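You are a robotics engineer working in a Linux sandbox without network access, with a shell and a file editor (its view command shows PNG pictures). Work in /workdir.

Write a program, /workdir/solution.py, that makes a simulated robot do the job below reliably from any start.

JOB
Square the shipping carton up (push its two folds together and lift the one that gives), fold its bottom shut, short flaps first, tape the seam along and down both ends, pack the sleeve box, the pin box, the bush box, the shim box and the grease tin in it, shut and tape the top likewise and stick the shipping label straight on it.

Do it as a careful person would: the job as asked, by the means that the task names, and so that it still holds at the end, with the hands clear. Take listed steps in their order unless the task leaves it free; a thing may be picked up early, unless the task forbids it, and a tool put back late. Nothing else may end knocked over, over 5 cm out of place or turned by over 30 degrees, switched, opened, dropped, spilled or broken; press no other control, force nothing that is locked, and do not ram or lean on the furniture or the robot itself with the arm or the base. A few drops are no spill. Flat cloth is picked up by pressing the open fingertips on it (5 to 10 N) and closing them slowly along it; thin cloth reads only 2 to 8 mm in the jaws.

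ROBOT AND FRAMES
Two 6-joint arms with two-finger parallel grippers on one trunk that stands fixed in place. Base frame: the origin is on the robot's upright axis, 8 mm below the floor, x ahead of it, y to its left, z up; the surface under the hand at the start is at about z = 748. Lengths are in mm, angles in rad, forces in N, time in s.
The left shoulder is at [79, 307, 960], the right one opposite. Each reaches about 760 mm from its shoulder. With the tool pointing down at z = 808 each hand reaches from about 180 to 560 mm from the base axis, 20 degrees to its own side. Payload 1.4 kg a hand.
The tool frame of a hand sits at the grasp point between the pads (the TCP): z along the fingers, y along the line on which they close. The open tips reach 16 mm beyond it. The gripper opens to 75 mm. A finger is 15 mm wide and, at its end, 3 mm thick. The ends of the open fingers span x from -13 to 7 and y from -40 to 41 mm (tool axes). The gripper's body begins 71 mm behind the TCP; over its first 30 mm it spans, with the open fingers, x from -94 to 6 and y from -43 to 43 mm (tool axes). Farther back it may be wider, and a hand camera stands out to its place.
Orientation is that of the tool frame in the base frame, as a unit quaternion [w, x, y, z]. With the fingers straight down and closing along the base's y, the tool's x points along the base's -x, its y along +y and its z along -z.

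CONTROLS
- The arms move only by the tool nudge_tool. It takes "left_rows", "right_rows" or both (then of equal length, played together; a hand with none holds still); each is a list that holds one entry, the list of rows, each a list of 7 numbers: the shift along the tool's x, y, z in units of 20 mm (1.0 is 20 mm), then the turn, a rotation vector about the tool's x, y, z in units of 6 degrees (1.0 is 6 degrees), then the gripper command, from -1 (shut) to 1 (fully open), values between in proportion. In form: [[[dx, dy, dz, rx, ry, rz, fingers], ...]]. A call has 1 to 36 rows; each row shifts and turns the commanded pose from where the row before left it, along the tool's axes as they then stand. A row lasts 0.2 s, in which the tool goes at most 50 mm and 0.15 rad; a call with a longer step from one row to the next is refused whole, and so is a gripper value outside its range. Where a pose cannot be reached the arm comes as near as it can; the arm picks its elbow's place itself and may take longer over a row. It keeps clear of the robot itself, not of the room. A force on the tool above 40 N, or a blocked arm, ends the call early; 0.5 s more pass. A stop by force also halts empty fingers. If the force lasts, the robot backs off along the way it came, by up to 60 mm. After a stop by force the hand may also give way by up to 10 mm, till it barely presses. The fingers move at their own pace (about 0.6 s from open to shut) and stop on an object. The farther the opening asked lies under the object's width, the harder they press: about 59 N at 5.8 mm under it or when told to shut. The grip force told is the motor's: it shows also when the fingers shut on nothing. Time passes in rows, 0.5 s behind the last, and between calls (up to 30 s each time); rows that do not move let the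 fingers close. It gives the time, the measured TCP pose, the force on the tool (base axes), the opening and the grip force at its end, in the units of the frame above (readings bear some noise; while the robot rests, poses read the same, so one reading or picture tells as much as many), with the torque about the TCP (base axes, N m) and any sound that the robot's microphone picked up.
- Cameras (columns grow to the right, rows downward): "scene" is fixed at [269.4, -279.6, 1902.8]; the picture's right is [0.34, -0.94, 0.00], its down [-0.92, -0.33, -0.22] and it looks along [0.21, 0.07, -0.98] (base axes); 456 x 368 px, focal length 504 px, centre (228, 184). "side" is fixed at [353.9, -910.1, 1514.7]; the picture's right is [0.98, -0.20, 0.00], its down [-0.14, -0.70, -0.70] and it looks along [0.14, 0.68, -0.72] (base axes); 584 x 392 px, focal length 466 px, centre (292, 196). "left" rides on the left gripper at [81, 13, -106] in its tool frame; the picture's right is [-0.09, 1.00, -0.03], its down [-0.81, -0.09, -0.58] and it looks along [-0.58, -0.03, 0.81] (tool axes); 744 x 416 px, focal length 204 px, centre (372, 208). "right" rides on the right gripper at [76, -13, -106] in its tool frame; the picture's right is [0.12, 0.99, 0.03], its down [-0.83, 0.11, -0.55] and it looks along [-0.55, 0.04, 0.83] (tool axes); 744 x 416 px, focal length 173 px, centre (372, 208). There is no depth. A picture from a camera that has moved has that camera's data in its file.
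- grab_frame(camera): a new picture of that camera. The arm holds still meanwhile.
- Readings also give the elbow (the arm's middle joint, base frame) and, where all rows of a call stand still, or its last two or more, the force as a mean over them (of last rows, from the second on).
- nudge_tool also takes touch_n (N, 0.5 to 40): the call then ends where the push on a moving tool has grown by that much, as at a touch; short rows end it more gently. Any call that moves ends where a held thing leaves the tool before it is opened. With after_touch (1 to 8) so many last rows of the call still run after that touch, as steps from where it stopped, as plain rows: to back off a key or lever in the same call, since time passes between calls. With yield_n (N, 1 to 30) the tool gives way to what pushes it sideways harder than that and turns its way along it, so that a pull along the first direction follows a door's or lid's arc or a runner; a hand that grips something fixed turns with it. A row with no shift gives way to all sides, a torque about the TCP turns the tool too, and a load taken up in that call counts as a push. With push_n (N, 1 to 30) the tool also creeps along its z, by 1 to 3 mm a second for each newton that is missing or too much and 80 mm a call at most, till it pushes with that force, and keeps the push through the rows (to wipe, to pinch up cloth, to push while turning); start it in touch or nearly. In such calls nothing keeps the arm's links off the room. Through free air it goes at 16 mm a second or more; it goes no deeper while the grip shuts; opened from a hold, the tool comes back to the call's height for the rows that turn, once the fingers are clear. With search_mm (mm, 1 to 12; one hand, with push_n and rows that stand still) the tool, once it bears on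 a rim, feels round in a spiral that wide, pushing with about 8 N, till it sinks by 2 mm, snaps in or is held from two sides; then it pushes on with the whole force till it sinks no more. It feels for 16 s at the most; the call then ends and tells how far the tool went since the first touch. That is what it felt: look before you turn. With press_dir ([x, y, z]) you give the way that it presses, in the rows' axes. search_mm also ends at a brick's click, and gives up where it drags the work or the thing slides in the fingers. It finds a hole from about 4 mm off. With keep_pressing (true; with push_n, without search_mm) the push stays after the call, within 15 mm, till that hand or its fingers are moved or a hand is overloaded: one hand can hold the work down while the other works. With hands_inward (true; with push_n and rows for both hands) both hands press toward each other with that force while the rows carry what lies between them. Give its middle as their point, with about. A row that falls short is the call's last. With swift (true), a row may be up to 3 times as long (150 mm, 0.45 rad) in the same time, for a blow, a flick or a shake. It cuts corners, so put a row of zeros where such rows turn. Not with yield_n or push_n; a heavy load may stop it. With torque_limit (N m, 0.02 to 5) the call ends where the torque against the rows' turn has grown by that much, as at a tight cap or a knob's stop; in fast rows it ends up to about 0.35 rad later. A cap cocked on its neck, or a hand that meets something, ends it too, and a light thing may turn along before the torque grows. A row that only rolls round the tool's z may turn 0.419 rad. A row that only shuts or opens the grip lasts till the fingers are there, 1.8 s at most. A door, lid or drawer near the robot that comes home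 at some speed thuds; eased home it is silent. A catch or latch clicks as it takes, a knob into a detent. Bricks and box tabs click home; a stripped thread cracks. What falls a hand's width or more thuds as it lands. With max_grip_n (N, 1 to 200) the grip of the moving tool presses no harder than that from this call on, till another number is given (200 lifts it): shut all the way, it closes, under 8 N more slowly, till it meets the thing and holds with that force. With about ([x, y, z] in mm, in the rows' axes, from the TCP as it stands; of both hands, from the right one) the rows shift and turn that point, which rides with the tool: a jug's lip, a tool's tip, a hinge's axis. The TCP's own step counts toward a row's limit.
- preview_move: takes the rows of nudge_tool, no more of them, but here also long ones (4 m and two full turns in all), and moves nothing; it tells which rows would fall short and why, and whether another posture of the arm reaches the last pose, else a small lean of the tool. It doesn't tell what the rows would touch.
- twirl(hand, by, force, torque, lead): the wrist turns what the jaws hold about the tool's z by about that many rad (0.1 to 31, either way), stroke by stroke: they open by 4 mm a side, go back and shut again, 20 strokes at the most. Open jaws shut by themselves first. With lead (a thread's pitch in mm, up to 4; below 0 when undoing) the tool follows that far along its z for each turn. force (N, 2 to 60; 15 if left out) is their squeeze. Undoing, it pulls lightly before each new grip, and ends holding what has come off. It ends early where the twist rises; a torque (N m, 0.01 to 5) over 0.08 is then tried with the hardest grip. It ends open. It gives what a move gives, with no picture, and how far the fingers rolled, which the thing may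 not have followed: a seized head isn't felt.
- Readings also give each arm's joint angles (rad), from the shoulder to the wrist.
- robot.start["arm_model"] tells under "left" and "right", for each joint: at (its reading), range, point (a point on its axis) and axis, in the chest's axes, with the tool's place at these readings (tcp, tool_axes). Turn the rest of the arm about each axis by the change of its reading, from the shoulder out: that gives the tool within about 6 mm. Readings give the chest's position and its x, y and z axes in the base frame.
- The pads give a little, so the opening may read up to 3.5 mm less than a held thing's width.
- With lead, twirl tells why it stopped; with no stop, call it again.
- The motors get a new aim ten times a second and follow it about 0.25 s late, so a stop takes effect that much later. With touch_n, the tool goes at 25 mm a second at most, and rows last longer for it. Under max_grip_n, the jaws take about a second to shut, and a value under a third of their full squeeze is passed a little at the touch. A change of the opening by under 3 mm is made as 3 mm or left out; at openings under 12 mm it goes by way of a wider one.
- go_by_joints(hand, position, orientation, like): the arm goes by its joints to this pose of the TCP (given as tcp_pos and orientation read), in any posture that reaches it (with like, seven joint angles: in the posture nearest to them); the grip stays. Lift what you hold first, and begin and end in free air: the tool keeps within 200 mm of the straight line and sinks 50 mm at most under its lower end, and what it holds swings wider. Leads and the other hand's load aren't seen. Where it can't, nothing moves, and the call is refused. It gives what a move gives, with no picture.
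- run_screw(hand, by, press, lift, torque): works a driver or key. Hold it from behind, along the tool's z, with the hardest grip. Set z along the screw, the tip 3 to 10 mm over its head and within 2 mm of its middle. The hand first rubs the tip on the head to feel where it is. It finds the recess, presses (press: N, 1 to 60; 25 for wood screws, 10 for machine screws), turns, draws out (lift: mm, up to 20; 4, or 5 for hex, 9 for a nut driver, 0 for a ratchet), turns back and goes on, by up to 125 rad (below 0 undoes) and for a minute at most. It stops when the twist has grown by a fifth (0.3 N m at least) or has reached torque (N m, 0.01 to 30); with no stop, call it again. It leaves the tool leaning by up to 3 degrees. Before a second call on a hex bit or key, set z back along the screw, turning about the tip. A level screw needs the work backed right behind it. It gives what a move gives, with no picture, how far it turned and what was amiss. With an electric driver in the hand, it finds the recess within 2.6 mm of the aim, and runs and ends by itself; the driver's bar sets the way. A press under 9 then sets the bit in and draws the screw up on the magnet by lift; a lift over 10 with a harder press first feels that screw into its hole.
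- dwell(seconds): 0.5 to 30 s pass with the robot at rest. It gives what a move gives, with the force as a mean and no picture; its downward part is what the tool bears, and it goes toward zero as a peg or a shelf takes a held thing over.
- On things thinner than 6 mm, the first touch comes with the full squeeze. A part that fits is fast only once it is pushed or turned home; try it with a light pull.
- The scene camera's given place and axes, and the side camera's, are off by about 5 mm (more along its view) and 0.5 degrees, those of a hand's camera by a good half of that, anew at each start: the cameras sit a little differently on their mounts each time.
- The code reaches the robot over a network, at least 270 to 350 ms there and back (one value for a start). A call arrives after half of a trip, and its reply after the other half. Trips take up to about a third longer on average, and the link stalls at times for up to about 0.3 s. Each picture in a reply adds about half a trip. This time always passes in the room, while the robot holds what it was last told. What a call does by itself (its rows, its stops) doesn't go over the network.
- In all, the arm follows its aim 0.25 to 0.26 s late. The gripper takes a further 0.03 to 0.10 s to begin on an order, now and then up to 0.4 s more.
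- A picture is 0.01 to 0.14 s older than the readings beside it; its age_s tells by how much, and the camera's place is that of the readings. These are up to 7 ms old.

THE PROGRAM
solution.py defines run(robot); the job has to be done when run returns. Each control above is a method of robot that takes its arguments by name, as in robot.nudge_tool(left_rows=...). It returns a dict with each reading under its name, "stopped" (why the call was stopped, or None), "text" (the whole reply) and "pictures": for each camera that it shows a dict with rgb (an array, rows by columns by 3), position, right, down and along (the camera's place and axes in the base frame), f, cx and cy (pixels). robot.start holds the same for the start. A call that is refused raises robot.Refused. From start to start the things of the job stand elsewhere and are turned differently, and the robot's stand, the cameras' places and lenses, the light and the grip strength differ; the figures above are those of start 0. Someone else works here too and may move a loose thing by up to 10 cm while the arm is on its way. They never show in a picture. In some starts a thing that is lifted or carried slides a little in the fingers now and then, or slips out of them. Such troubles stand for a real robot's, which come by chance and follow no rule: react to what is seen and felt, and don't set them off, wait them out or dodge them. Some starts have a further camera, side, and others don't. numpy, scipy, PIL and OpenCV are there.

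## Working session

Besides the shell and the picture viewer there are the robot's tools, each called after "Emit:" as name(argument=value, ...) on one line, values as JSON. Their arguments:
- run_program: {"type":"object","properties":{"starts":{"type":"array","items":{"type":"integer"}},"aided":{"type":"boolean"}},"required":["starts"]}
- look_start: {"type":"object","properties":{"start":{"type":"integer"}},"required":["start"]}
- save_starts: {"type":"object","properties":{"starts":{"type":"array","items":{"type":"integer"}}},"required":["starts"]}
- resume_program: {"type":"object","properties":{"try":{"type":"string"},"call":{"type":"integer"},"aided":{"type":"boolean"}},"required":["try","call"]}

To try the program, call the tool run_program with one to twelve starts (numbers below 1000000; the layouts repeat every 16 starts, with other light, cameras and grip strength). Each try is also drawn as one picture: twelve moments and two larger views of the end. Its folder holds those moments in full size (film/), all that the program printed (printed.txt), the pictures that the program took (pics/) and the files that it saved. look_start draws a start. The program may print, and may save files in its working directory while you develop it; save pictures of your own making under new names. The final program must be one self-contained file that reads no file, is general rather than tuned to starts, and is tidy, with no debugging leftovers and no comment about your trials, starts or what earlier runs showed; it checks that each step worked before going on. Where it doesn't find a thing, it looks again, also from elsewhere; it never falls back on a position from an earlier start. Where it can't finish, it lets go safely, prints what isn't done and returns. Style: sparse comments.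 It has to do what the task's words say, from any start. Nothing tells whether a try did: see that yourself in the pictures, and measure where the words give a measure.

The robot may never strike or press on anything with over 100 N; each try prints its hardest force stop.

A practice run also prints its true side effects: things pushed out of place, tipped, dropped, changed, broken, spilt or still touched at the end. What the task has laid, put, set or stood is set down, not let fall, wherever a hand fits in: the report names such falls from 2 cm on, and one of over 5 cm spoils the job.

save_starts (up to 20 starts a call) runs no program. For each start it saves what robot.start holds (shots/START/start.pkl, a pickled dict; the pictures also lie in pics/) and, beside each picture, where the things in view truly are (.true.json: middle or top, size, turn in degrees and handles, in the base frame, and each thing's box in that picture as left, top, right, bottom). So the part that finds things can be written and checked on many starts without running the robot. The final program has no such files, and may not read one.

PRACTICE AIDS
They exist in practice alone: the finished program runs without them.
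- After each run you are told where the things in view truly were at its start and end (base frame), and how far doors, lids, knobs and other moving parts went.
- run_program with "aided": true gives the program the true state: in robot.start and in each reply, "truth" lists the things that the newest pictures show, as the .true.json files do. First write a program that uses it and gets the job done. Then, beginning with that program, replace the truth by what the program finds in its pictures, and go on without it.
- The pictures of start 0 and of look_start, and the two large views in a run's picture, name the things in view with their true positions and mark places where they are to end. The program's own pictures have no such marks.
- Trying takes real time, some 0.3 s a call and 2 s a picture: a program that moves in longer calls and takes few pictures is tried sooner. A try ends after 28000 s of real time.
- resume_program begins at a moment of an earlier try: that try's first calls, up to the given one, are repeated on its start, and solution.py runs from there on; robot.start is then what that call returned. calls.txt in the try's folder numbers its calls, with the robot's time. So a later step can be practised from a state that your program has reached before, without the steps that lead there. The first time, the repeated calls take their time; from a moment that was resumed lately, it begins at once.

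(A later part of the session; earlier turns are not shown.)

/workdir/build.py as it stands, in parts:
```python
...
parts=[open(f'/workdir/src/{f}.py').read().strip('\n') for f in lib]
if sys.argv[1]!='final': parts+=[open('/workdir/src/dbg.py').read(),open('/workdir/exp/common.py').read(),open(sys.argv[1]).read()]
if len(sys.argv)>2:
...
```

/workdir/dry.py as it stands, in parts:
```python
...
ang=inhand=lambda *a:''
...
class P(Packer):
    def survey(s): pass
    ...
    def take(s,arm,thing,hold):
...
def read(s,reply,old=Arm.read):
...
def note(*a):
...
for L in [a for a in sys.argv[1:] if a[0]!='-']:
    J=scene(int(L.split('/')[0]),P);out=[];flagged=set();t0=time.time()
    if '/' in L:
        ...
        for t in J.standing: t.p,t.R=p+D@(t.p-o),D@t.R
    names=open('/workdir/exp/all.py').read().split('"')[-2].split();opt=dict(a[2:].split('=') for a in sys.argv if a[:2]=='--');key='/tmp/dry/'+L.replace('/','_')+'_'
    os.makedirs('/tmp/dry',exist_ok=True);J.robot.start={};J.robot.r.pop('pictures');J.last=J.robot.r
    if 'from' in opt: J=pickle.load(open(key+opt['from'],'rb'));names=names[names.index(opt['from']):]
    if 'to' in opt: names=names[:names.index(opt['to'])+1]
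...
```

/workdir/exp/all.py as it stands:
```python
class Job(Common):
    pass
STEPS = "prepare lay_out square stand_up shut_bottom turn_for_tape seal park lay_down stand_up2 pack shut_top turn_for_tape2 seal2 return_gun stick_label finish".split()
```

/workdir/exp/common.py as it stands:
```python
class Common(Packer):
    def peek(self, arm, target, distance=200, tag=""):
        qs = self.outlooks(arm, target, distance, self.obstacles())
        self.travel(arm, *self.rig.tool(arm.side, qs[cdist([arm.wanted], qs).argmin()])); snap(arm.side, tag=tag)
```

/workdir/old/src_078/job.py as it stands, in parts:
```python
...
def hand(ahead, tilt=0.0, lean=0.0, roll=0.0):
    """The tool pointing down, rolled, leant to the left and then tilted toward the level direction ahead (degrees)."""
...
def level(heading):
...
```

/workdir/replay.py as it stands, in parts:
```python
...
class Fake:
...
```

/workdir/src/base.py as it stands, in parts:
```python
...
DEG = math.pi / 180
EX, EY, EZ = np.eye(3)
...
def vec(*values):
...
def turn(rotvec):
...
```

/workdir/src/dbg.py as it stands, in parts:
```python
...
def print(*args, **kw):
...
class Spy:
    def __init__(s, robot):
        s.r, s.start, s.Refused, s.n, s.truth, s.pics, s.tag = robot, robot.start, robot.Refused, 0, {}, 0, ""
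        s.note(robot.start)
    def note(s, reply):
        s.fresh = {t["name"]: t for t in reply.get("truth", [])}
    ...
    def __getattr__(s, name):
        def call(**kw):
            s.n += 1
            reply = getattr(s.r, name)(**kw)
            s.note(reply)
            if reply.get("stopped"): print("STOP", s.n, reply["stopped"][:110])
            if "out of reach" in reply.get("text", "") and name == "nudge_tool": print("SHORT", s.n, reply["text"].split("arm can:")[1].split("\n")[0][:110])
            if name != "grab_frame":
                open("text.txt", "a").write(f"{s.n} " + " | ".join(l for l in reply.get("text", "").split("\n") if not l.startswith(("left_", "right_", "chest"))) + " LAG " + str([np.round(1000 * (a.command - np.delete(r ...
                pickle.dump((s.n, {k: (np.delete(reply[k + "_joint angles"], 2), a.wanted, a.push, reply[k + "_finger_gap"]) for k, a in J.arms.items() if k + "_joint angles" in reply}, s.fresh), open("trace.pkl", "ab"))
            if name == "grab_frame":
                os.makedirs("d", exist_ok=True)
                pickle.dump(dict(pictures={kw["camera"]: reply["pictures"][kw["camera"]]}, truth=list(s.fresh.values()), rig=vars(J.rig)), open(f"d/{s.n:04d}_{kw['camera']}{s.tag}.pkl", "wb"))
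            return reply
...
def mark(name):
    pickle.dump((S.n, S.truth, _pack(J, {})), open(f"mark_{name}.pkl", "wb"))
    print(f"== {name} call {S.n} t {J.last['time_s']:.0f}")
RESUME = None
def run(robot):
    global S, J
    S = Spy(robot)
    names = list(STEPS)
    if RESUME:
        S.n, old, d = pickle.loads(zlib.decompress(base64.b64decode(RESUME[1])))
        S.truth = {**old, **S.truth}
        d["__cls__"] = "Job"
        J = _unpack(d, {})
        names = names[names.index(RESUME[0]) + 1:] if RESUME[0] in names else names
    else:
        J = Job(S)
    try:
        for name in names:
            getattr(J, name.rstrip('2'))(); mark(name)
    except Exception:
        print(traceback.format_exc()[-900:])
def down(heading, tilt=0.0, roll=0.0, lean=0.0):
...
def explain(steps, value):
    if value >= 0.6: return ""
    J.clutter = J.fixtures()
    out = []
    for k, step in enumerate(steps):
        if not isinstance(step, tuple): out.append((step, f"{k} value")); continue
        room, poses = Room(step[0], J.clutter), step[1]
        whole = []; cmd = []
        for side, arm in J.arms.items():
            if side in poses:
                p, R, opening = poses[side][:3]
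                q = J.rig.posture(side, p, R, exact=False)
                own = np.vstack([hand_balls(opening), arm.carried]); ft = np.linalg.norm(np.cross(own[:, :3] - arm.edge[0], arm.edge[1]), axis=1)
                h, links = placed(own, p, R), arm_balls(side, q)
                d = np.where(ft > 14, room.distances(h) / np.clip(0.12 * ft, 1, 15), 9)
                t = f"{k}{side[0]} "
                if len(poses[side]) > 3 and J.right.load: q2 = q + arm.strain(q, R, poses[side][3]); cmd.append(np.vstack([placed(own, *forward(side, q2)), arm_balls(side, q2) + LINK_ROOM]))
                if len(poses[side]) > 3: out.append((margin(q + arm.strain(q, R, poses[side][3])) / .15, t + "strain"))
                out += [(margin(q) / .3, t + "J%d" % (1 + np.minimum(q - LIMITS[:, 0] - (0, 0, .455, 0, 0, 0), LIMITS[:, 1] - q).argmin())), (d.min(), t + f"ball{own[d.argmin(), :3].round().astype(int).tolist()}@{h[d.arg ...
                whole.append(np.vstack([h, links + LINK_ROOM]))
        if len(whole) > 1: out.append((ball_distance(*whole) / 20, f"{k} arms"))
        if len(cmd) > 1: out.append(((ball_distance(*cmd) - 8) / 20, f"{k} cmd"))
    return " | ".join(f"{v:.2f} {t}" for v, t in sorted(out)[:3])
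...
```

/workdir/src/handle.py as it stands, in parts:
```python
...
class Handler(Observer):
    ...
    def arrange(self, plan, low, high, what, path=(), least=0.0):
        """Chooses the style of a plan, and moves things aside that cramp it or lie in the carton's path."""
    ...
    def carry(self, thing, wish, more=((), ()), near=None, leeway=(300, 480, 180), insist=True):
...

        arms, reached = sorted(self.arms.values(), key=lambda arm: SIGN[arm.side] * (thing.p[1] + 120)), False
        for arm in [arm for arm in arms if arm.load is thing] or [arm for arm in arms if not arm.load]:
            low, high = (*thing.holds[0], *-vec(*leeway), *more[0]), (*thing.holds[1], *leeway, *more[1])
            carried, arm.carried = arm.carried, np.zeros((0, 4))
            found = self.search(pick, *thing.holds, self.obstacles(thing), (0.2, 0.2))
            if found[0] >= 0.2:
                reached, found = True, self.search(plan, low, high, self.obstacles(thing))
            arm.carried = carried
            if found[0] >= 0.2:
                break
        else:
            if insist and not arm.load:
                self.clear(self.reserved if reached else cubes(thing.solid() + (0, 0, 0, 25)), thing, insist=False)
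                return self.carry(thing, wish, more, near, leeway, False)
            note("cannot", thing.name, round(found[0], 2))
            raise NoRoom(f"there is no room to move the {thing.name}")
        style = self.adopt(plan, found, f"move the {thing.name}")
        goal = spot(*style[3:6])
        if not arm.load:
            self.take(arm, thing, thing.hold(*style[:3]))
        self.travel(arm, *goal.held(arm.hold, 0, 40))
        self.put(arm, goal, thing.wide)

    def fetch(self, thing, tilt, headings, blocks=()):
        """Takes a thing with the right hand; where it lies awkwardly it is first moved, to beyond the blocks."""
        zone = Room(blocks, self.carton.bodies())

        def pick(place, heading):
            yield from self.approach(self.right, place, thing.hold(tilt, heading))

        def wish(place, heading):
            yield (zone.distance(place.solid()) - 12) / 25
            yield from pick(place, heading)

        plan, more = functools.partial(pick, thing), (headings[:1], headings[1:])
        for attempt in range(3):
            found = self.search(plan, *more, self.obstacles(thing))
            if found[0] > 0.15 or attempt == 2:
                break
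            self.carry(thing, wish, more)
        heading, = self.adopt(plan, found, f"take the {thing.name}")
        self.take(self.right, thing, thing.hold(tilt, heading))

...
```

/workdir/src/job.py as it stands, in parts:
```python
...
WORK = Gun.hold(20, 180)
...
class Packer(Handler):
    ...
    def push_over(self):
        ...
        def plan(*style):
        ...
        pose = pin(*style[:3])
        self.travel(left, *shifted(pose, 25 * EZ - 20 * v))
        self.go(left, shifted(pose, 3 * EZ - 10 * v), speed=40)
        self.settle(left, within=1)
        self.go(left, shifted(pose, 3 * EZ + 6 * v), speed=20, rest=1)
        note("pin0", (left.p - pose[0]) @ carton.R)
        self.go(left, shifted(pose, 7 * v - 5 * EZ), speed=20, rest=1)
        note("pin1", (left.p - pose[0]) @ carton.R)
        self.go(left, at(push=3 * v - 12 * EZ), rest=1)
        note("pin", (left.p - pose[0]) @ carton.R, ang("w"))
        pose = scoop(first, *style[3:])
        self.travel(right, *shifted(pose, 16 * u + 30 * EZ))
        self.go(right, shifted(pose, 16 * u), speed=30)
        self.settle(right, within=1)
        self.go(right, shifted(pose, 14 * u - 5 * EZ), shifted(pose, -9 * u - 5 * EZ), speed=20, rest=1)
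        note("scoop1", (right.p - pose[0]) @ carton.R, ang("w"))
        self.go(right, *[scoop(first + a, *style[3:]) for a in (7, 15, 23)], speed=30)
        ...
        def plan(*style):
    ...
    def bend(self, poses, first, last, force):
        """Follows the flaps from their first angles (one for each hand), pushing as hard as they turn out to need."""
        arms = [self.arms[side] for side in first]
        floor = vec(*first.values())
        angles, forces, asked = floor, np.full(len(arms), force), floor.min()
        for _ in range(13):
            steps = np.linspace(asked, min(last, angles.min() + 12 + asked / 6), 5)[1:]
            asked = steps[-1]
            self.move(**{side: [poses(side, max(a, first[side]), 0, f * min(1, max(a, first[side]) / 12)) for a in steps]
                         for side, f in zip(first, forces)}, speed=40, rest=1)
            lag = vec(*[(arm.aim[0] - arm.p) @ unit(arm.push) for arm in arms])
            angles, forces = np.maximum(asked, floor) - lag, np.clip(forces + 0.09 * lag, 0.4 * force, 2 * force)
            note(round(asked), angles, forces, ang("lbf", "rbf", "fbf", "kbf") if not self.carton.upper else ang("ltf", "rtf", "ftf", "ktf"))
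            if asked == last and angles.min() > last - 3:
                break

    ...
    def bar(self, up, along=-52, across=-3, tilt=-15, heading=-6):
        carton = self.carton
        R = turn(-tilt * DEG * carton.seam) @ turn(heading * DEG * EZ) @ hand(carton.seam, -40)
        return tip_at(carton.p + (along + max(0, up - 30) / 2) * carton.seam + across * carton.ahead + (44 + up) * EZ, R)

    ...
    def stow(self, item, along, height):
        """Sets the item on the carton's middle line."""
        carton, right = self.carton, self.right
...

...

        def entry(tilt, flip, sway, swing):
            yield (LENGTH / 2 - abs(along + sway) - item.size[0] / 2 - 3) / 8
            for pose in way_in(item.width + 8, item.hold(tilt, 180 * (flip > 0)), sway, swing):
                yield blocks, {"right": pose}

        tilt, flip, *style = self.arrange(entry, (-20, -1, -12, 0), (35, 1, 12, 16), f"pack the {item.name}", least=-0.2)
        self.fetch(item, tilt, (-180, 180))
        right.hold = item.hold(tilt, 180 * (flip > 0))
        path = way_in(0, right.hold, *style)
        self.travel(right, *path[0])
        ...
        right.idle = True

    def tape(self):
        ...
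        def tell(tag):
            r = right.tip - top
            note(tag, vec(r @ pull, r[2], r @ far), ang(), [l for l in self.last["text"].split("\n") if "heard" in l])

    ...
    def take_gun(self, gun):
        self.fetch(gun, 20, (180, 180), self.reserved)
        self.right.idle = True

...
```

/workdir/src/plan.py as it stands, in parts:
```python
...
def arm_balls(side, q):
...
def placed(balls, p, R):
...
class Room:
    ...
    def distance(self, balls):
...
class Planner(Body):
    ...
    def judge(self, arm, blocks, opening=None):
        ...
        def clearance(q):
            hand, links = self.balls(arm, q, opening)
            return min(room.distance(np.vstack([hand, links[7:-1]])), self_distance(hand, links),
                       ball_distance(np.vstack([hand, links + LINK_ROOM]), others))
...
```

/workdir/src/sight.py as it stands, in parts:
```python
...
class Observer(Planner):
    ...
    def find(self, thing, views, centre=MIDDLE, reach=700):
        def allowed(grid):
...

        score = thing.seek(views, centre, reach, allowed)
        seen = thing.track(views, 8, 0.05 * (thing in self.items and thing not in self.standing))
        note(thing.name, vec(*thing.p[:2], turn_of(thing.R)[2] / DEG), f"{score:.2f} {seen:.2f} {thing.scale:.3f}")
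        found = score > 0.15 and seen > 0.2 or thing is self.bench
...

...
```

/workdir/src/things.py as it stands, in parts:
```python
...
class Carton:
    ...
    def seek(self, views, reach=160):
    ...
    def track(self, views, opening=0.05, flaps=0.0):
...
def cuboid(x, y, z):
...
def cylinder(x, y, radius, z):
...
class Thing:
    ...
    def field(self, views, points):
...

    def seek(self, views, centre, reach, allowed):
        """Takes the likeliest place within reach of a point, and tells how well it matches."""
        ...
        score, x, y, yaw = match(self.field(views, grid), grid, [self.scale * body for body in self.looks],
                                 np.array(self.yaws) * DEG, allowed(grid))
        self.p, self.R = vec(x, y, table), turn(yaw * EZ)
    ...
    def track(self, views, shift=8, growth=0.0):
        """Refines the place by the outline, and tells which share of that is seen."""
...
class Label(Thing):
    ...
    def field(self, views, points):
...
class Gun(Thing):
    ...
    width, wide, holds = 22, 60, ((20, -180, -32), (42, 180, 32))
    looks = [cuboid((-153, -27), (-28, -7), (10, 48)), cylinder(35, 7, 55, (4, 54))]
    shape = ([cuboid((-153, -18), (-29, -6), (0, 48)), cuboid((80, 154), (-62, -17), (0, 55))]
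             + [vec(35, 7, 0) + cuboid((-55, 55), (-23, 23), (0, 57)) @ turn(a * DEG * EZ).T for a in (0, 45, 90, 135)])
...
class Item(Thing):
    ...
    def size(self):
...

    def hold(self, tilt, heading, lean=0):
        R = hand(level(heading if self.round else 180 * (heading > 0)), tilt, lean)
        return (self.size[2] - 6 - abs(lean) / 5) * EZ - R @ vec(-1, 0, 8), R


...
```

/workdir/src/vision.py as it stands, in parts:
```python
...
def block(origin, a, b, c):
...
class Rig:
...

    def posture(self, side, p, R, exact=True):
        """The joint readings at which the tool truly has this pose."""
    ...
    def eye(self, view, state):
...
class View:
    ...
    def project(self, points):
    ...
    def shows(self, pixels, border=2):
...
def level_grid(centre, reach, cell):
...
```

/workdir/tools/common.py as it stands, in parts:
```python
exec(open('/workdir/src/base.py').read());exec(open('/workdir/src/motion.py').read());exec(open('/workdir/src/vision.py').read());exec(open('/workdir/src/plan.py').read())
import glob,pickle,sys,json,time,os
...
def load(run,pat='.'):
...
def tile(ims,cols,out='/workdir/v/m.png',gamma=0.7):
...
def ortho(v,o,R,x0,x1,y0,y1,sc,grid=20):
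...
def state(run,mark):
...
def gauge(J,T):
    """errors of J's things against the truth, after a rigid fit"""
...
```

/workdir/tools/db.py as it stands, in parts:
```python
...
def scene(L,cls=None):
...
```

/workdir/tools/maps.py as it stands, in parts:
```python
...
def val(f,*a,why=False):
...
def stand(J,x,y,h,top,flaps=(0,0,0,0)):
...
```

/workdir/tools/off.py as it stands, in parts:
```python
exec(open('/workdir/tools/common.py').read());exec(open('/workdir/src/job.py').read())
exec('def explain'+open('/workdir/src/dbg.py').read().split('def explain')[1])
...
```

```bash
cd /workdir && sed -i 's/(along + max(0, up - 30) \/ 2) \* carton.seam/along * carton.seam/' src/job.py; for L in 8 13 9; do OMP_NUM_THREADS=1 ./dry.py $L -v --from=shut_top --to=shut_top | cut -c1-150 | sed -n 2,3p; done; python3 - <<'E'
s=open('/workdir/src/job.py').read()
s=s.replace('''            note(round(asked), angles, forces, ang("lbf", "rbf", "fbf", "kbf") if not self.carton.upper else ang("ltf", "rtf", "ftf", "ktf"))
''','''            note(" ", round(asked), angles, forces, ang("lbf", "rbf", "fbf", "kbf") if not self.carton.upper else ang("ltf", "rtf", "ftf", "ktf"))
''').replace('note(tag, vec(r @ pull','note(" ", tag, vec(r @ pull')
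open('/workdir/src/job.py','w').write(s)
s=open('/workdir/src/handle.py').read()
for w in ('hover','down','took','above','put'): s=s.replace(f'note("{w}"',f'note("  {w}"')
open('/workdir/src/handle.py','w').write(s)
s=open('/workdir/src/sight.py').read()
s=s.replace('note(thing.name, vec','note(" ", thing.name, vec')
open('/workdir/src/sight.py','w').write(s)
s=open('/workdir/src/dbg.py').read()
s=s.replace('''            if name != "grab_frame":
''','''            s.sounds += [w for l in reply.get("text", "").split("\\n") if l.startswith("heard") for w in l[7:].split(", ")]
            if name != "grab_frame":
''').replace("        s.note(robot.start)\n","        s.note(robot.start); s.sounds = []\n").replace('''    print(f"== {name} call {S.n} t {J.last['time_s']:.0f}")''','''    print(f"== {name} call {S.n} t {J.last['time_s']:.0f}", "".join("." if w == "rip" else f"({w})" for w in S.sounds)); S.sounds = []''')
open('/workdir/src/dbg.py','w').write(s)
E
./build.py exp/all.py
```

```text
fold the flaps [ 2.2 38.  64.5 54.2 -5.2 37.   4.2] 0.9 
hold the short flaps down [-52.   -1.9 -15.4  -7. ] 0.38 0.38 0r ball[-65, -34, -81]@[393, -217, 844] | 0.38 1r ball[-65, 34, -81]@[459, -222, 902] | 
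fold the flaps [11.8 34.7 61.4 66.  -9.1 27.9 12.8] 0.85 
hold the short flaps down [-53.8  -1.9 -15.4  -7. ] 0.38 0.38 0r ball[-65, -34, -81]@[370, -245, 832] | 0.38 1r ball[-65, 34, -81]@[436, -246, 890] | 
fold the flaps [  6.5  42.8  64.6  53.5  -6.   33.5 -11.8] 0.9 
hold the short flaps down [-57.6  -2.  -15.4  -7. ] 0.37 0.37 0r ball[-65, -34, -81]@[370, -241, 841] | 0.39 1r ball[-65, 34, -81]@[435, -243, 899] | 
```

Emit:
run_program(starts=[29,24], aided=true)

```text
start 29: the program ran to its end; ended at 206 s after 101 calls; force stops 0; side effects: none; picture: runs/084_start29/film.png
truly, at the start (base frame, mm): shipping carton middle [320.0, -278.0, 733.0], turned -86.0 degrees; sleeve box middle [295.0, 148.0, 745.0], turned 82.0 degrees; shipping carton inside top [278.0, -281.0, 810.0], turned -86.0 degrees; pin box middle [274.0, -9.0, 745.0], turned -126.0 degrees; bush box middle [305.0, -85.0, 747.0], turned -161.0 degrees; shim box middle [399.0, 52.0, 744.0], turned 124.0 degrees; grease tin middle [394.0, 139.0, 745.0], turned -50.0 degrees; shipping label middle [522.0, -1.0, 807.0], turned -99.0 degrees; shipping carton left wall middle [318.0, -243.0, 740.0], turned to 2.0 degrees (shut 90.0, open 0.0); shipping carton left bottom flap middle [236.0, -249.0, 740.0], turned to 0.0 degrees (shut 90.0, open 0.0); shipping carton front bottom flap middle [234.0, -284.0, 733.0], turned to 0.0 degrees (shut 90.0, open 0.0); shipping carton left top flap middle [400.0, -237.0, 740.0], turned to 0.0 degrees (shut 90.0, open 0.0); shipping carton front top flap middle [407.0, -272.0, 733.0], turned to 0.0 degrees (shut 90.0, open 0.0); shipping carton back wall middle [331.0, -428.0, 742.0], turned to 178.0 degrees (shut 90.0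, open 0.0); shipping carton back bottom flap middle [244.0, -434.0, 742.0], turned to 0.0 degrees (shut 90.0, open 0.0); shipping carton back top flap middle [417.0, -422.0, 742.0], turned to 0.0 degrees (shut 90.0, open 0.0)
truly, at the end (base frame, mm): shipping carton middle [446.0, -228.0, 733.0], turned -84.0 degrees; sleeve box middle [295.0, 148.0, 745.0], turned 82.0 degrees; shipping carton inside top [404.0, -233.0, 810.0], turned -84.0 degrees; pin box middle [364.0, 224.0, 745.0], turned 163.0 degrees; bush box middle [275.0, 251.0, 747.0], turned -110.0 degrees; shim box middle [399.0, 52.0, 744.0], turned 124.0 degrees; grease tin middle [394.0, 139.0, 745.0], turned -50.0 degrees; shipping label middle [522.0, -1.0, 807.0], turned -99.0 degrees; label feeder middle [548.0, -5.0, 769.0], turned -99.0 degrees; shipping carton left wall middle [442.0, -193.0, 740.0], turned to 2.0 degrees (shut 90.0, open 0.0); shipping carton left top flap middle [524.0, -184.0, 740.0], turned to 0.0 degrees (shut 90.0, open 0.0); shipping carton left bottom flap middle [360.0, -202.0, 740.0], turned to 0.0 degrees (shut 90.0, open 0.0); shipping carton back bottom flap middle [376.0, -387.0, 742.0], turned to 0.0 degrees (shut 90.0, open 0.0); shipping carton front top flap middle [531.0, -219.0, 733.0], turned to 0.0 degrees (shut 90.0, open 0.0); shipping carton front bottom flap middle [360.0, -238.0, 733.0], turned to 0.0 degrees (shut 90.0, open 0.0); shipping carton back wall middle [462.0, -377.0, 742.0], turned to 178.0 degrees (shut 90.0, open 0.0)
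truly, parts that move: shipping carton left wall turns from 90 (shut) to 0 (open) degrees: 2 at the start, 2 to 2 on the way, 2 at the end; shipping carton left bottom flap turns from 90 (shut) to 0 (open) degrees: 0 at the start, 0 to 0 on the way, 0 at the end; shipping carton front bottom flap turns from 90 (shut) to 0 (open) degrees: 0 at the start, 0 to 0 on the way, 0 at the end; shipping carton left top flap turns from 90 (shut) to 0 (open) degrees: 0 at the start, 0 to 0 on the way, 0 at the end; shipping carton front top flap turns from 90 (shut) to 0 (open) degrees: 0 at the start, 0 to 0 on the way, 0 at the end; shipping carton back wall turns from 90 (shut) to 0 (open) degrees: 178 at the start, 178 to 178 on the way, 178 at the end; shipping carton back bottom flap turns from 90 (shut) to 0 (open) degrees: 0 at the start, 0 to 0 on the way, 0 at the end; shipping carton back top flap turns from 90 (shut) to 0 (open) degrees: 0 at the start, 0 to 0 on the way, 0 at the end

start 24: the program ran to its end; ended at 828 s after 378 calls; force stops 0; side effects: none; picture: runs/084_start24/film.png
truly, at the start (base frame, mm): shipping carton middle [528.0, -103.0, 745.0], turned -105.0 degrees; sleeve box middle [582.0, 61.0, 757.0], turned 64.0 degrees; shipping carton inside top [488.0, -92.0, 822.0], turned -105.0 degrees; pin box middle [452.0, 152.0, 757.0], turned 93.0 degrees; bush box middle [462.0, 59.0, 759.0], turned -179.0 degrees; shim box middle [529.0, 276.0, 756.0], turned 32.0 degrees; grease tin middle [654.0, 263.0, 759.0], turned 18.0 degrees; shipping label middle [732.0, 102.0, 819.0], turned -60.0 degrees; shipping carton back bottom flap middle [406.0, -226.0, 754.0], turned to 0.0 degrees (shut 90.0, open 0.0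); shipping carton front bottom flap middle [445.0, -81.0, 745.0], turned to 0.0 degrees (shut 90.0, open 0.0); shipping carton left bottom flap middle [458.0, -48.0, 752.0], turned to 0.0 degrees (shut 90.0, open 0.0); shipping carton back wall middle [490.0, -248.0, 754.0], turned to 178.0 degrees (shut 90.0, open 0.0); shipping carton left wall middle [538.0, -69.0, 752.0], turned to 2.0 degrees (shut 90.0, open 0.0); shipping carton back top flap middle [573.0, -271.0, 754.0], turned to 0.0 degrees (shut 90.0, open 0.0); shipping carton front top flap middle [612.0, -126.0, 745.0], turned to 0.0 degrees (shut 90.0, open 0.0); shipping carton left top flap middle [617.0, -91.0, 752.0], turned to 0.0 degrees (shut 90.0, open 0.0)
truly, at the end (base frame, mm): shipping carton middle [514.0, -136.0, 793.0], turned -86.0 degrees; sleeve box middle [437.0, -100.0, 765.0], turned -87.0 degrees; shipping carton inside top [438.0, -141.0, 751.0], turned -86.0 degrees; pin box middle [452.0, 152.0, 757.0], turned 93.0 degrees; bush box middle [580.0, 205.0, 759.0], turned 134.0 degrees; shim box middle [529.0, 276.0, 756.0], turned 32.0 degrees; grease tin middle [654.0, 263.0, 759.0], turned 18.0 degrees; shipping label middle [732.0, 102.0, 819.0], turned -60.0 degrees; shipping carton back top flap middle [362.0, -150.0, 880.0], turned to 1.3 degrees (shut 90.0, open 0.0); shipping carton left top flap middle [430.0, -32.0, 876.0], turned to 0.5 degrees (shut 90.0, open 0.0); shipping carton front top flap middle [514.0, -136.0, 880.0], turned to 0.0 degrees (shut 90.0, open 0.0); shipping carton back wall middle [361.0, -150.0, 793.0], turned to 91.4 degrees (shut 90.0, open 0.0); shipping carton left wall middle [430.0, -31.0, 793.0], turned to 88.6 degrees (shut 90.0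, open 0.0); shipping carton left bottom flap middle [434.0, -69.0, 749.0], turned to 89.9 degrees (shut 90.0, open 0.0); shipping carton back bottom flap middle [400.0, -147.0, 745.0], turned to 90.2 degrees (shut 90.0, open 0.0); shipping carton right wall middle [446.0, -254.0, 793.0], turned to 88.6 degrees (shut 90.0, open 0.0)
truly, parts that move: shipping carton back bottom flap turns from 90 (shut) to 0 (open) degrees: 0 at the start, -2.2 to 90.4 on the way, 90.2 at the end; shipping carton front bottom flap turns from 90 (shut) to 0 (open) degrees: 0 at the start, -1.7 to 90.4 on the way, 90.2 at the end; shipping carton left bottom flap turns from 90 (shut) to 0 (open) degrees: 0 at the start, 0 to 152.3 on the way, 89.9 at the end; shipping carton back wall turns from 90 (shut) to 0 (open) degrees: 178 at the start, 45 to 178 on the way, 91.4 at the end; shipping carton left wall turns from 90 (shut) to 0 (open) degrees: 2 at the start, 2 to 135 on the way, 88.6 at the end; shipping carton back top flap turns from 90 (shut) to 0 (open) degrees: 0 at the start, -0.3 to 2 on the way, 1.3 at the end; shipping carton front top flap turns from 90 (shut) to 0 (open) degrees: 0 at the start, -0.7 to 3.7 on the way, 0 at the end; shipping carton left top flap turns from 90 (shut) to 0 (open) degrees: 0 at the start, 0 to 2.2 on the way, 0.5 at the end
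```

```bash
cd /workdir; ./lg | grep -v '^  ' | cut -c1-170
```

```text
#### 084_start24
flat [ 538.2 -104.  -105.4] 0.92 743.8
== prepare call 51 t 101 
move the sleeve box [  46.7  -96.2   -4.8 -178.2  197.5   24.5] 0.54 0.54 6 value | 0.69 1 value | 0.73 4r J3
move the bush box [ 22.  -75.8   0.1 120.5 144.  -46.7] 0.85 
== lay_out call 93 t 183 
square the carton [  2.6  37.5  -3.5 -28.   44.1  -5.    0. ] 0.91 
pin0 [0.4 3.  3. ]
pin1 [ 1.5  5.4 -0.9]
pin [ 1.5  5.9 -3.8] w=2.0 in [491, -94, 822, -105] tilt 0
scoop1 [ 3.9  4.  -2.1] w=2.0 in [491, -94, 822, -105] tilt 0
scoop2 [ 14.5   5.7 -12. ] w=17.8 in [494, -93, 822, -104] tilt 0
w=135.0 in [497, -91, 822, -103] tilt 0 [-0.2 10.5 -3.7]
watch [ 546.7 -102.6  822.5] [8.5 1.4] 1.8 89.1 [-0. -0.  0.  0.] [0.72, 0.69, 0.09, 0.1, 0.68] w=89.0 in [496, -90, 822, -103] tilt 0
== square call 116 t 236 
stand the carton up [0. 0.] 1.0 
w=88.3 in [546, -99, 881, -104] tilt 24 [-0.1 -0.6 -4.7] 2.5
w=88.3 in [332, -149, 950, -89] tilt 51 [ 0.6 -1.   0.2] 2.5
w=87.5 in [440, -144, 910, -88] tilt 90 [-3.  -1.  -4.7] 15.5
watch [ 448.8 -148.1  868.3] [-8.   0.1] 0.6 87.6 [-0.  0.  1. -0.] [0.78, 0.75, 0.17] w=87.5 in [440, -144, 910, -88] tilt 90
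== stand_up call 132 t 283 
fold the flaps [ 0.  12.3 24.1 84.9  8.7 22.  91.2] 0.53 0.53 1l ball[-85, -34, -81]@[394, -114, 981] | 0.53 1r ball[-4, 12, -44]@[433, -245, 920] | 0.57 3 arms
fold the flaps [ 23.   42.2  48.3  57.8   2.2  39.2 -12.3] 0.71 
watch [ 447.8 -145.6  868.3] [-1.   2.5] -0.5 91.1 [51. 86. 52. 88.] [0.89, 0.87] w=90.9 in [440, -147, 910, -88] tilt 90
== shut_bottom call 173 t 385 
move the carton [77.   0.  15.4 48.3 34.9  7.7  0.3] 0.91 
w=90.8 in [465, -215, 914, -50] tilt 90 [ 0.7 -0.   6.7] [-5.6  2.8 -6. ]
watch [ 472.1 -210.5  868.3] [1.7 4.5] -0.3 90.8 [51. 86. 52. 88.] [0.88, 0.85, 0.85] w=90.7 in [464, -213, 910, -50] tilt 90
== turn_for_tape call 190 t 425 
move the tape gun [  42.   -10.1  -16.2 -137.   -33.2   -6.4  180. ] 0.46 0.46 8 value | 0.62 9r J3 | 0.85 10r J3
take the tape gun [180.] 0.9 
MISSED the tape gun has moved
take the tape gun [180.] 0.31 0.31 0r J6 | 0.31 1r J6 | 3.22 1r ball[-82, 40, -62]@[418, -691, 798]
tape the seam [ 46.3  11.6  48.1  37.8  48.1 -28.6  68.  -37.9] 0.91 
== seal call 266 t 583 ..............(snap)
move the tape gun [ 28.4   4.1   0.1 -42.7 -26.6   9.1] 0.88 
watch [ 464.1 -207.6  868.3] [-8.   2.9] 0.9 88.7 [90. 90. 90. 90.] [0.89, 0.86] w=88.6 in [456, -207, 910, -49] tilt 90
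== park call 281 t 612 
move the carton [75.2  0.  17.1 39.5 25.   0.   0.4] 1.0 
w=88.6 in [448, -198, 910, -81] tilt 90 [-5.2 -1.3  1.8] [-1.5  3.9 -6.5]
watch [ 456.  -200.1  868.3] [-0.7 -0.1] 0.5 88.7 [90. 90. 90. 90.] [0.81, 0.79, 0.78] w=88.6 in [448, -198, 910, -81] tilt 90
move the carton [78.  31.8  0.  26.6 45.9 51.6  0.3] 0.91 
w=88.6 in [521, -186, 824, -79] tilt 179 [-4.2 -1.2  0.4] [-0.9  2.4 -3.1]
watch [ 488.6 -193.9  823.3] [-1.1  1.2] 1.9 88.7 [90. 90. 90. 90.] [0.89, 0.86, 0.7] w=88.6 in [522, -185, 822, -79] tilt 180
== lay_down call 315 t 694 
stand the carton up [-17.9 -19.9] 0.94 
w=88.6 in [549, -178, 817, -78] tilt 155 [-0.9 -0.2 -4.6] 2.5
w=88.6 in [428, -146, 830, -89] tilt 129 [1.7 1.5 1.3] 2.5
w=88.6 in [440, -141, 751, -86] tilt 90 [-4.6 -0.9 -1.4] 15.5
watch [ 447.5 -143.3  793.8] [-9.3  5. ] 2.2 88.7 [ 1. -2. -1.  1.] [0.69, 0.68, 0.57] w=88.6 in [438, -141, 751, -86] tilt 90
== stand_up2 call 332 t 735 
pack the sleeve box [21.5  0.1  3.2 16. ] 0.17 0.17 5r link | 0.19 5r ball[-85, 34, -81]@[408, -54, 886] | 0.35 4r ball[88, -14, -120]@[467, -228, 899]
move the sleeve box [  31.1  172.1   -0.1   18.5 -201.1   85.8   42.8] 0.85 
take the sleeve box [16.1] 1.0 
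pack the pin box [ 15.9  -0.8 -11.5   8. ] -0.41 -0.41 5r link | -0.40 5r ball[-85, 34, -81]@[488, -243, 881] | 0.34 4r ball[88, -14, -120]@[428, -60, 911]
run
<run_path>.NoRoom: there is no room to pack the pin box

#### 084_start29
flat [ 301.5 -280.5  -86.5] 0.88 734.9
== prepare call 52 t 106 
move the pin box [-18.3 -32.8   0.   87.  231.  -71. ] 0.8 
move the bush box [  5.1 163.1   0.1 -31.  338.3  51.5] 0.71 
== lay_out call 91 t 182 
site [137.2  54.7   0. ] 0.5
slide the carton [15. 10.  0.] 1.0 
dragged [-16.8  -3.6  -4. ]
dragged [ 0.6  1.  -4.2]
dragged [ 0.9 -0.2 -3.8]
watch [ 434.2 -307.8  741.3] [-9.1 -7.2] 2.6 2.0 [ 0.  0.  0. -0.] [0.96, 0.93] w=2.0 in [404, -233, 810, -84] tilt 0
cannot tape gun -82.02
^^^^^^^^^^^^^^^^^^^^^
<run_path>.NoRoom: there is no room to move the tape gun
```

```bash
cd /workdir
sed -i 's/at(push=3 \* v - 12 \* EZ)/at(push=1.5 * v - 12 * EZ)/' src/job.py; sed -i 's/        print(traceback.format_exc()\[-900:\])/        print("FAIL", name, [f"{f.name}:{f.lineno}" for f in traceback.extract_tb(e.__traceback__)][1:], repr(e)); mark("fail")/; s/    except Exception:/    except Exception as e:/' src/dbg.py
./lg 84 24 | grep -B1 -A6 "MISSED" | cut -c1-150;  ./lg 84 24 | grep -E "hover|took|above" | cut -c1-150; ./lg 84 29 | tail -12 | cut -c1-150
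cat > /tmp/t.py <<'E'
exec(open('/workdir/tools/maps.py').read())
J=scene(8,P);J.targets=(.7,.6,.5)
shim,tin,sleeve,pin,bush=J.items
for h in (-6,2,10,18):
  for y in (-140,-190,-240):
    out=[]
    for x in (420,455):
        stand(J,x,y,h,1)
        out+=['%5.2f'%val(J.stow,i,a,7.4) for i,a in ((sleeve,-46),(pin,46))]+['|']
    print(h,y,*out)
E
OMP_NUM_THREADS=1 python3 /tmp/t.py
```

```text
  hover 0.79 [ 17.4 -11.    0. ]
MISSED the tape gun has moved
  tape gun [ 533.7 -581.4   22.2] 0.61 0.71 1.000
take the tape gun [180.] 0.31 0.31 0r J6 | 0.31 1r J6 | 3.22 1r ball[-82, 40, -62]@[418, -691, 798]
  hover 0.79 [1.5 1.7 0. ]
  down [-1.7  0.5 -6.1]
  took -0.2 [ 0.6  0.7 -4.1] [-9.5  1.6 26.5] tilt 1
tape the seam [ 46.3  11.6  48.1  37.8  48.1 -28.6  68.  -37.9] 0.91 
  hover 0.93 [ 0.9 -1.4  0. ]
  took 1.0 [ -7.9  -5.1 -19. ] [-2.6 11.4 12.4] tilt 1
  above [ 0.6 11.7 14.1] tilt 1
  hover 1.0 [1. 1. 0.]
  took -0.1 [-3.8  3.  -5.8] [-10.7  -1.   16. ] tilt 1
  above [-7.8 -6.4 16.2] tilt 0
  hover 0.47 [-1.3  1.9  0. ]
  took -0.2 [-0.9  1.  -5.9] [-1.6 -3.8 26.3] tilt 10
  above [-2.9 -6.3 26.7] tilt 11
  hover 0.79 [ 17.4 -11.    0. ]
  hover 0.79 [1.5 1.7 0. ]
  took -0.2 [ 0.6  0.7 -4.1] [-9.5  1.6 26.5] tilt 1
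  above [-8.7  3.8 26.3] tilt 0
  hover 0.53 [-3.9  2.8  0. ]
  took 0.1 [-3.2 -1.5 -3.3] [-2.5  9.6 14.3] tilt 1
  above [10.2  2.7 15.2] tilt 1
  hover 0.77 [-2.8 -1.4  0. ]
  took -0.3 [-1.7 -2.4 -7.5] [12.7  0.9  9.7] tilt 1
  above [ 3.  -8.9  9.5] tilt 0
    ~~~~~~~~~~^^^^^^^^^^^^^^^^^^^^^^^^^^^^^^^^^^^^^^^^^^^^^^^^^^^^^^^^^^^^^^^^^^^^^^^^^^^^
  File "solution.py", line 1212, in repeat
    return step(self, thing, *arguments, **options)
  File "solution.py", line 1368, in carry
    return self.carry(thing, wish, more, near, leeway, False)
           ~~~~~~~~~~^^^^^^^^^^^^^^^^^^^^^^^^^^^^^^^^^^^^^^^^
  File "solution.py", line 1212, in repeat
    return step(self, thing, *arguments, **options)
  File "solution.py", line 1370, in carry
    raise NoRoom(f"there is no room to move the {thing.name}")
<run_path>.NoRoom: there is no room to move the tape gun

-6 -140  0.36 -0.08 |  0.37 -0.08 |
-6 -190  0.37 -0.06 |  0.36 -0.05 |
-6 -240  0.37  0.02 |  0.37  0.02 |
2 -140  0.36 -0.05 |  0.37 -0.04 |
2 -190  0.37  0.02 |  0.36  0.03 |
2 -240  0.37  0.13 |  0.36  0.14 |
10 -140  0.37  0.03 |  0.36  0.05 |
10 -190  0.37  0.14 |  0.36  0.15 |
10 -240  0.25  0.27 |  0.23  0.28 |
18 -140  0.36  0.15 |  0.33  0.18 |
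18 -190  0.24  0.28 |  0.21  0.30 |
18 -240  0.11  0.37 |  0.10  0.37 |
```

```bash
cd /workdir && python3 - <<'E'
s=open('dry.py').read()
s=s.replace("""    J=scene(int(L.split('/')[0]),P);out=[]""","""    J=scene(int(L.split(':')[1])%16 if ':' in L else int(L.split('/')[0]),P);out=[]""")
s=s.replace("""    if 'from' in opt: J=pickle""","""    if ':' in L:
        r,st,mk=L.split(':');bot=J.robot;vars(J).update(vars(state(f'{r}:{st}',mk)[2]));J.robot=bot;J.last=bot.r
        for a in J.arms.values(): a.floor=a.load.width if a.load else 0
        names=names[names.index(opt.pop('from')):] if 'from' in opt else names[names.index(mk)+1:]
        if 'do' in opt: exec(opt['do'])
    if 'from' in opt: J=pickle""").replace("a[2:].split('=') for","a[2:].split('=',1) for")
open('dry.py','w').write(s)
s=open('src/things.py').read()
s=s.replace('''    def hold(self, tilt, heading, lean=0):
        R = hand(level(heading if self.round else 180 * (heading > 0)), tilt, lean)
        return (self.size[2] - 6 - abs(lean) / 5) * EZ - R @ vec(-1, 0, 8), R
''','''    def hold(self, tilt, heading, lean=0, offset=0):
        ahead = level(heading if self.round else 180 * (heading > 0))
        R = hand(ahead, tilt, lean)
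        return (self.size[2] - 6 - abs(lean) / 5) * EZ + offset * ahead - R @ vec(-1, 0, 8), R
''')
open('src/things.py','w').write(s)
s=open('src/handle.py').read()
s=s.replace("def fetch(self, thing, tilt, headings, blocks=()):","def fetch(self, thing, hold, headings, blocks=()):").replace("place, thing.hold(tilt, heading))","place, hold(heading))").replace("self.take(self.right, thing, thing.hold(tilt, heading))","self.take(self.right, thing, hold(heading))")
open('src/handle.py','w').write(s)
s=open('src/job.py').read()
s=s.replace("self.fetch(gun, 20, (180, 180), self.reserved)","self.fetch(gun, lambda heading: WORK, (180, 180), self.reserved)")
s=s.replace('''        def entry(tilt, flip, sway, swing):
''','''        def entry(tilt, flip, offset, sway, swing):
            yield 1 - abs(offset) / (item.size[0] - item.size[1] + 1) * 1.5
''').replace("item.hold(tilt, 180 * (flip > 0)), sway, swing)","item.hold(tilt, 180 * (flip > 0), 0, offset), sway, swing)")
s=s.replace('''        tilt, flip, *style = self.arrange(entry, (-20, -1, -12, 0), (35, 1, 12, 16), f"pack the {item.name}", least=-0.2)
        self.fetch(item, tilt, (-180, 180))
        right.hold = item.hold(tilt, 180 * (flip > 0))
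''','''        tilt, flip, offset, *style = self.arrange(entry, (-20, -1, -12, -12, 0), (35, 1, 12, 12, 16), f"pack the {item.name}",
                                                  least=-0.4)
        hold = functools.partial(item.hold, tilt, offset=offset)
        self.fetch(item, hold, (-180, 180))
        right.hold = hold(180 * (flip > 0))
''')
open('src/job.py','w').write(s)
E
export OMP_NUM_THREADS=1; ./dry.py 84:24:stand_up2 -v --to=pack | cut -c1-200 | grep -v "^move\|^take" & ./dry.py 84:29:lay_out -v --to=square "--do=J.carton.p=vec(434.2,-307.8,741.3);J.carton.R=turn(2.6*DEG*EZ)@J.carton.R" | cut -c1-250; wait
```

```text
slide the carton [15. 10.  0.] 1.0 
square the carton [ 18.3  31.7 -20.  -23.2  34.4 -19.3 -19.8] 0.67 
84:29:lay_out site[10.  21.5  0. ]0.63 sli squ6 24c 67s cpu5
pack the sleeve box [20.4  0.6 -1.9  3.1 16. ] 0.17 0.17 6r link | 0.17 6r ball[-85, 34, -81]@[408, -53, 885] | 0.35 5r ball[-82, 40, -62]@[402, -52, 907]
pack the pin box [  9.9  -0.4 -12.  -12.    9.8] -0.35 -0.35 6r link | -0.35 6r ball[-85, 34, -81]@[488, -242, 875] | 0.35 5r ball[88, -14, -120]@[428, -59, 923]
pack the grease tin [-1.6 -0.6 -0.1 -0.   9.4] 0.69 
pack the bush box [-10.7  -0.7   2.3  12.    3.3] 0.67 
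pack the shim box [-2.6  0.   3.  -8.4 10.8] 0.6 
84:24:stand_up2 pac1 SL pac-3 PI pac6 GR pac6 BU pac6 SH 131c 313s cpu15
```

View /tmp/dry/84:29:lay_out_end.png

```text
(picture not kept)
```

```bash
cd /workdir && python3 - <<'E'
s=open('src/vision.py').read()
s=s.replace('''    def posture(self, side, p, R, exact=True):''','''    def forearm(self, side, q):
        x = self.state[self.PART[side]]
        lean, foot = turn([x[15], x[16], 0]), vec(60, 0, 900)
        return placed(arm_balls(side, q + x[:6])[7:-1], foot + x[12:15] - lean @ foot, lean)

    def posture(self, side, p, R, exact=True):''')
open('src/vision.py','w').write(s)
s=open('src/plan.py').read()
s=s.replace("room.distance(np.vstack([hand, links[7:-1]]))","room.distance(np.vstack([hand, self.rig.forearm(arm.side, q)]))").replace("room.distance(links[7:-1]) / 20","room.distance(self.rig.forearm(side, q)) / 20")
open('src/plan.py','w').write(s)
s=open('src/dbg.py').read()
s=s.replace("room.distance(links[7:-1])","room.distance(J.rig.forearm(side, q))")
open('src/dbg.py','w').write(s)
E
export OMP_NUM_THREADS=1; ./dry.py 84:24:stand_up2 -v --to=pack | cut -c1-200 | grep -v "^move\|^take" &
cat > /tmp/t.py <<'E'
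exec(open('/workdir/tools/common.py').read())
n,T,J=state('84:29','prepare');print(T['red tape gun'])
vs=[v for v in load('84:29') if int(v.file[:4])<=n]
for v in vs: v.rig=J.rig;v.p,v.R=J.rig.eye(v,J.rig.state)
g=J.gun;ims=[]
for v in vs:
    c=v.project(g.p+29*EZ)
    if v.shows(c,10) and v.name=='right': ims.append(ortho(v,g.p+29*EZ,np.eye(3),-200,200,-200,200,.5,100))
f=g.field(vs,level_grid(g.p+29*EZ,200,2))[::-1];ims.append(np.dstack([127+127*f]*3))
tile(ims,6)
E
python3 /tmp/t.py; wait
```

```text
{'name': 'red tape gun', 'centre': [470.0, -685.0, 760.0], 'size': [307.0, 125.0, 58.0], 'yaw': -12.0, 'tilt': 0, 'foot_top_z': [731.0, 789.0], 'handles': [[375.0, -683.0, 760.0]]}
pack the sleeve box [19.3  0.2 -5.9  0.3  7. ] 0.3 0.30 6r ball[-85, 34, -81]@[408, -55, 884] | 0.36 5r ball[88, -14, -120]@[467, -228, 904] | 0.66 6r link
pack the pin box [ 13.4  -0.  -12.   -2.5  15.7] 0.07 0.07 6r link | 0.08 6r ball[-85, 34, -81]@[487, -236, 879] | 0.31 5r ball[88, -14, -120]@[428, -60, 916]
pack the grease tin [-1.6 -0.6 -0.1 -0.   9.4] 0.69 
pack the bush box [-17.   -0.4   1.6  12.    2.1] 0.78 
pack the shim box [-5.2  0.3 -2.4  5.8  9.8] 0.74 
84:24:stand_up2 pac3 SL pac0 PI pac6 GR pac BU pac cannotshim box-5.12 FAIL pack: there is no room to move the shim box 107c 264s cpu20
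```

View /workdir/v/m.png

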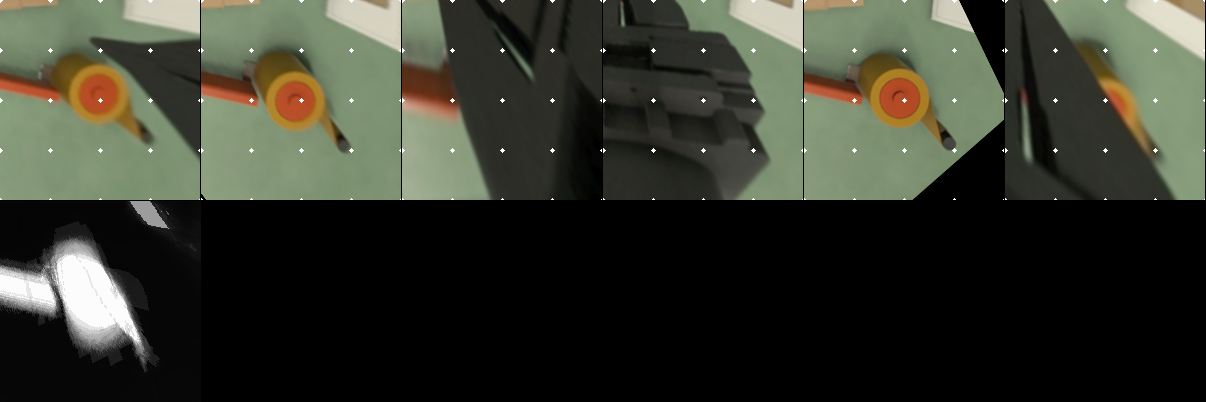

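```bash
cd /workdir && python3 - <<'E'
s=open('src/things.py').read()
s=s.replace('''    looks = [cuboid((-153, -27), (-28, -7), (10, 48)), cylinder(35, 7, 55, (4, 54))]
''','''    looks = [cuboid((-153, -27), (-28, -7), (10, 48)), cylinder(35, 7, 55, (4, 54)),
             block(vec(76, 43, 5), vec(66, -76, 0), vec(0.4, 0.3, 0), 48 * EZ)]
''')
s=s.replace("def seek(self, views, centre, reach, allowed):","def seek(self, views, centre, reach, allowed, yaws):").replace("np.array(self.yaws) * DEG, allowed(grid))","yaws * DEG, allowed(grid))")
open('src/things.py','w').write(s)
s=open('src/sight.py').read()
s=s.replace('''        score = thing.seek(views, centre, reach, allowed)
        seen = thing.track(views, 8, 0.05 * (thing in self.items and thing not in self.standing))
''','''        guesses, growth = [], 0.05 * (thing in self.items and thing not in self.standing)
        for yaws in np.array_split(thing.yaws, 6 if thing is self.gun else 1):
            guess = copy.copy(thing)
            guesses.append((guess.seek(views, centre, reach, allowed, yaws), guess.track(views, 8, growth), guess))
        if len(guesses) > 1: note("  guesses", np.round([g[:2] for g in guesses], 2).tolist())
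        score, seen, best = max(guesses, key=lambda guess: sum(guess[:2]))
        vars(thing).update(vars(best))
''')
open('src/sight.py','w').write(s)
s=open('src/handle.py').read()
s=s.replace('''            arm.carried = carried
''','''            arm.carried = carried
            if reached and found[0] < 0.2: note("cannot", thing.name + arm.side, round(found[0], 2))
''').replace('''            note("cannot", thing.name, round(found[0], 2))
            raise''','''            raise''')
open('src/handle.py','w').write(s)
E
cat > tools/refind.py <<'E'
exec(open('/workdir/replay.py').read())
for a in sys.argv[1:]:
    r,st=a.split(':');J=Packer(Fake(int(st),r));out=[]
    note=lambda *a: out.append(' '.join(map(str,a[1:2]+a[3:])) if a[0]==' ' else str(a[1])) if a[0][0]==' ' else 0
    t=time.time();J.survey();T={}
    for v in load(a)[:26]: T.update(v.truth)
    print(a,f'{time.time()-t:.0f}s',' | '.join(out[2:]));gauge(J,T)
E
export OMP_NUM_THREADS=1; python3 tools/refind.py 84:29 79:0 79:1 79:13 2>&1 | tail -12 & python3 tools/refind.py 84:24 80:22 79:14 2>&1 | tail; ./dry.py 84:24:stand_up2 --to=pack; wait
```

```text
84:29 13s table 0.24 0.55 1.000 | leaflet 0.63 0.94 1.000 | label 0.36 0.81 1.000 | [[0.42, 0.3], [0.51, 0.25], [0.55, 0.56], [0.52, 0.57], [0.48, 0.25], [0.56, 0.49]] | tape gun 0.55 0.56 1.000 | shim box 0.66 0.87 0.930 | grease tin 0.63 0.94 1.015 | sleeve box 0.26 0.66 0.942 | pin box 0.54 0.69 0.955 | bush box 0.75 0.90 0.963
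79:0 13s table 0.22 0.58 1.000 | leaflet 0.55 0.96 1.000 | label 0.31 0.63 1.000 | [[0.4, 0.19], [0.49, 0.17], [0.53, 0.6], [0.41, 0.2], [0.53, 0.31], [0.49, 0.3]] | tape gun 0.53 0.60 1.000 | shim box 0.50 0.77 0.982 | grease tin 0.67 0.89 0.995 | sleeve box 0.47 0.84 0.991 | pin box 0.65 0.79 0.990 | bush box 0.65 0.70 1.002
Traceback (most recent call last):
  File "/workdir/tools/refind.py", line 5, in <module>
    t=time.time();J.survey();T={}
                  ~~~~~~~~^^
  File "<string>", line 85, in survey
  File "<string>", line 74, in calibrate
  File "<string>", line 31, in view_from
  File "<string>", line 84, in view
  File "<string>", line 19, in grab_frame
ValueError: True is not in list
84:24 14s table 0.27 0.62 1.000 | leaflet 0.53 0.95 1.000 | label 0.39 0.70 1.000 | [[0.49, 0.14], [0.48, 0.15], [0.45, 0.24], [0.49, 0.55], [0.45, 0.55], [0.44, 0.17]] | tape gun 0.49 0.55 1.000 | shim box 0.65 0.86 0.974 | grease tin 0.57 0.91 1.028 | sleeve box 0.39 0.78 0.984 | pin box 0.55 0.74 0.977 | bush box 0.61 0.87 0.982
80:22 14s table 0.29 0.65 1.000 | leaflet 0.63 0.97 1.000 | label 0.31 0.74 1.000 | [[0.38, 0.29], [0.44, 0.21], [0.53, 0.48], [0.42, 0.48], [0.46, 0.34], [0.48, 0.36]] | tape gun 0.53 0.48 1.000 | shim box 0.59 0.88 0.995 | grease tin 0.58 0.91 1.011 | sleeve box 0.49 0.84 0.995 | pin box 0.62 0.74 0.993 | bush box 0.60 0.86 1.000
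79:14 12s table 0.26 0.63 1.000 | leaflet 0.57 0.96 1.000 | label 0.33 0.71 1.000 | [[0.48, 0.32], [0.45, 0.32], [0.44, 0.31], [0.5, 0.57], [0.52, 0.57], [0.47, 0.31]] | tape gun 0.52 0.57 1.000 | shim box 0.63 0.89 1.068 | grease tin 0.63 0.92 0.979 | sleeve box 0.46 0.77 1.066 | pin box 0.60 0.84 1.050 | bush box 0.61 0.85 1.068
84:24:stand_up2 pac3 SL pac0 PI pac6 GR pac BU pac cannotshim boxleft-0.41 cannotshim boxright-5.12 cannotshim boxleft-0.41 cannotshim boxright-5.12 FAIL pack: there is no room to move the shim box 107c 264s cpu23
```

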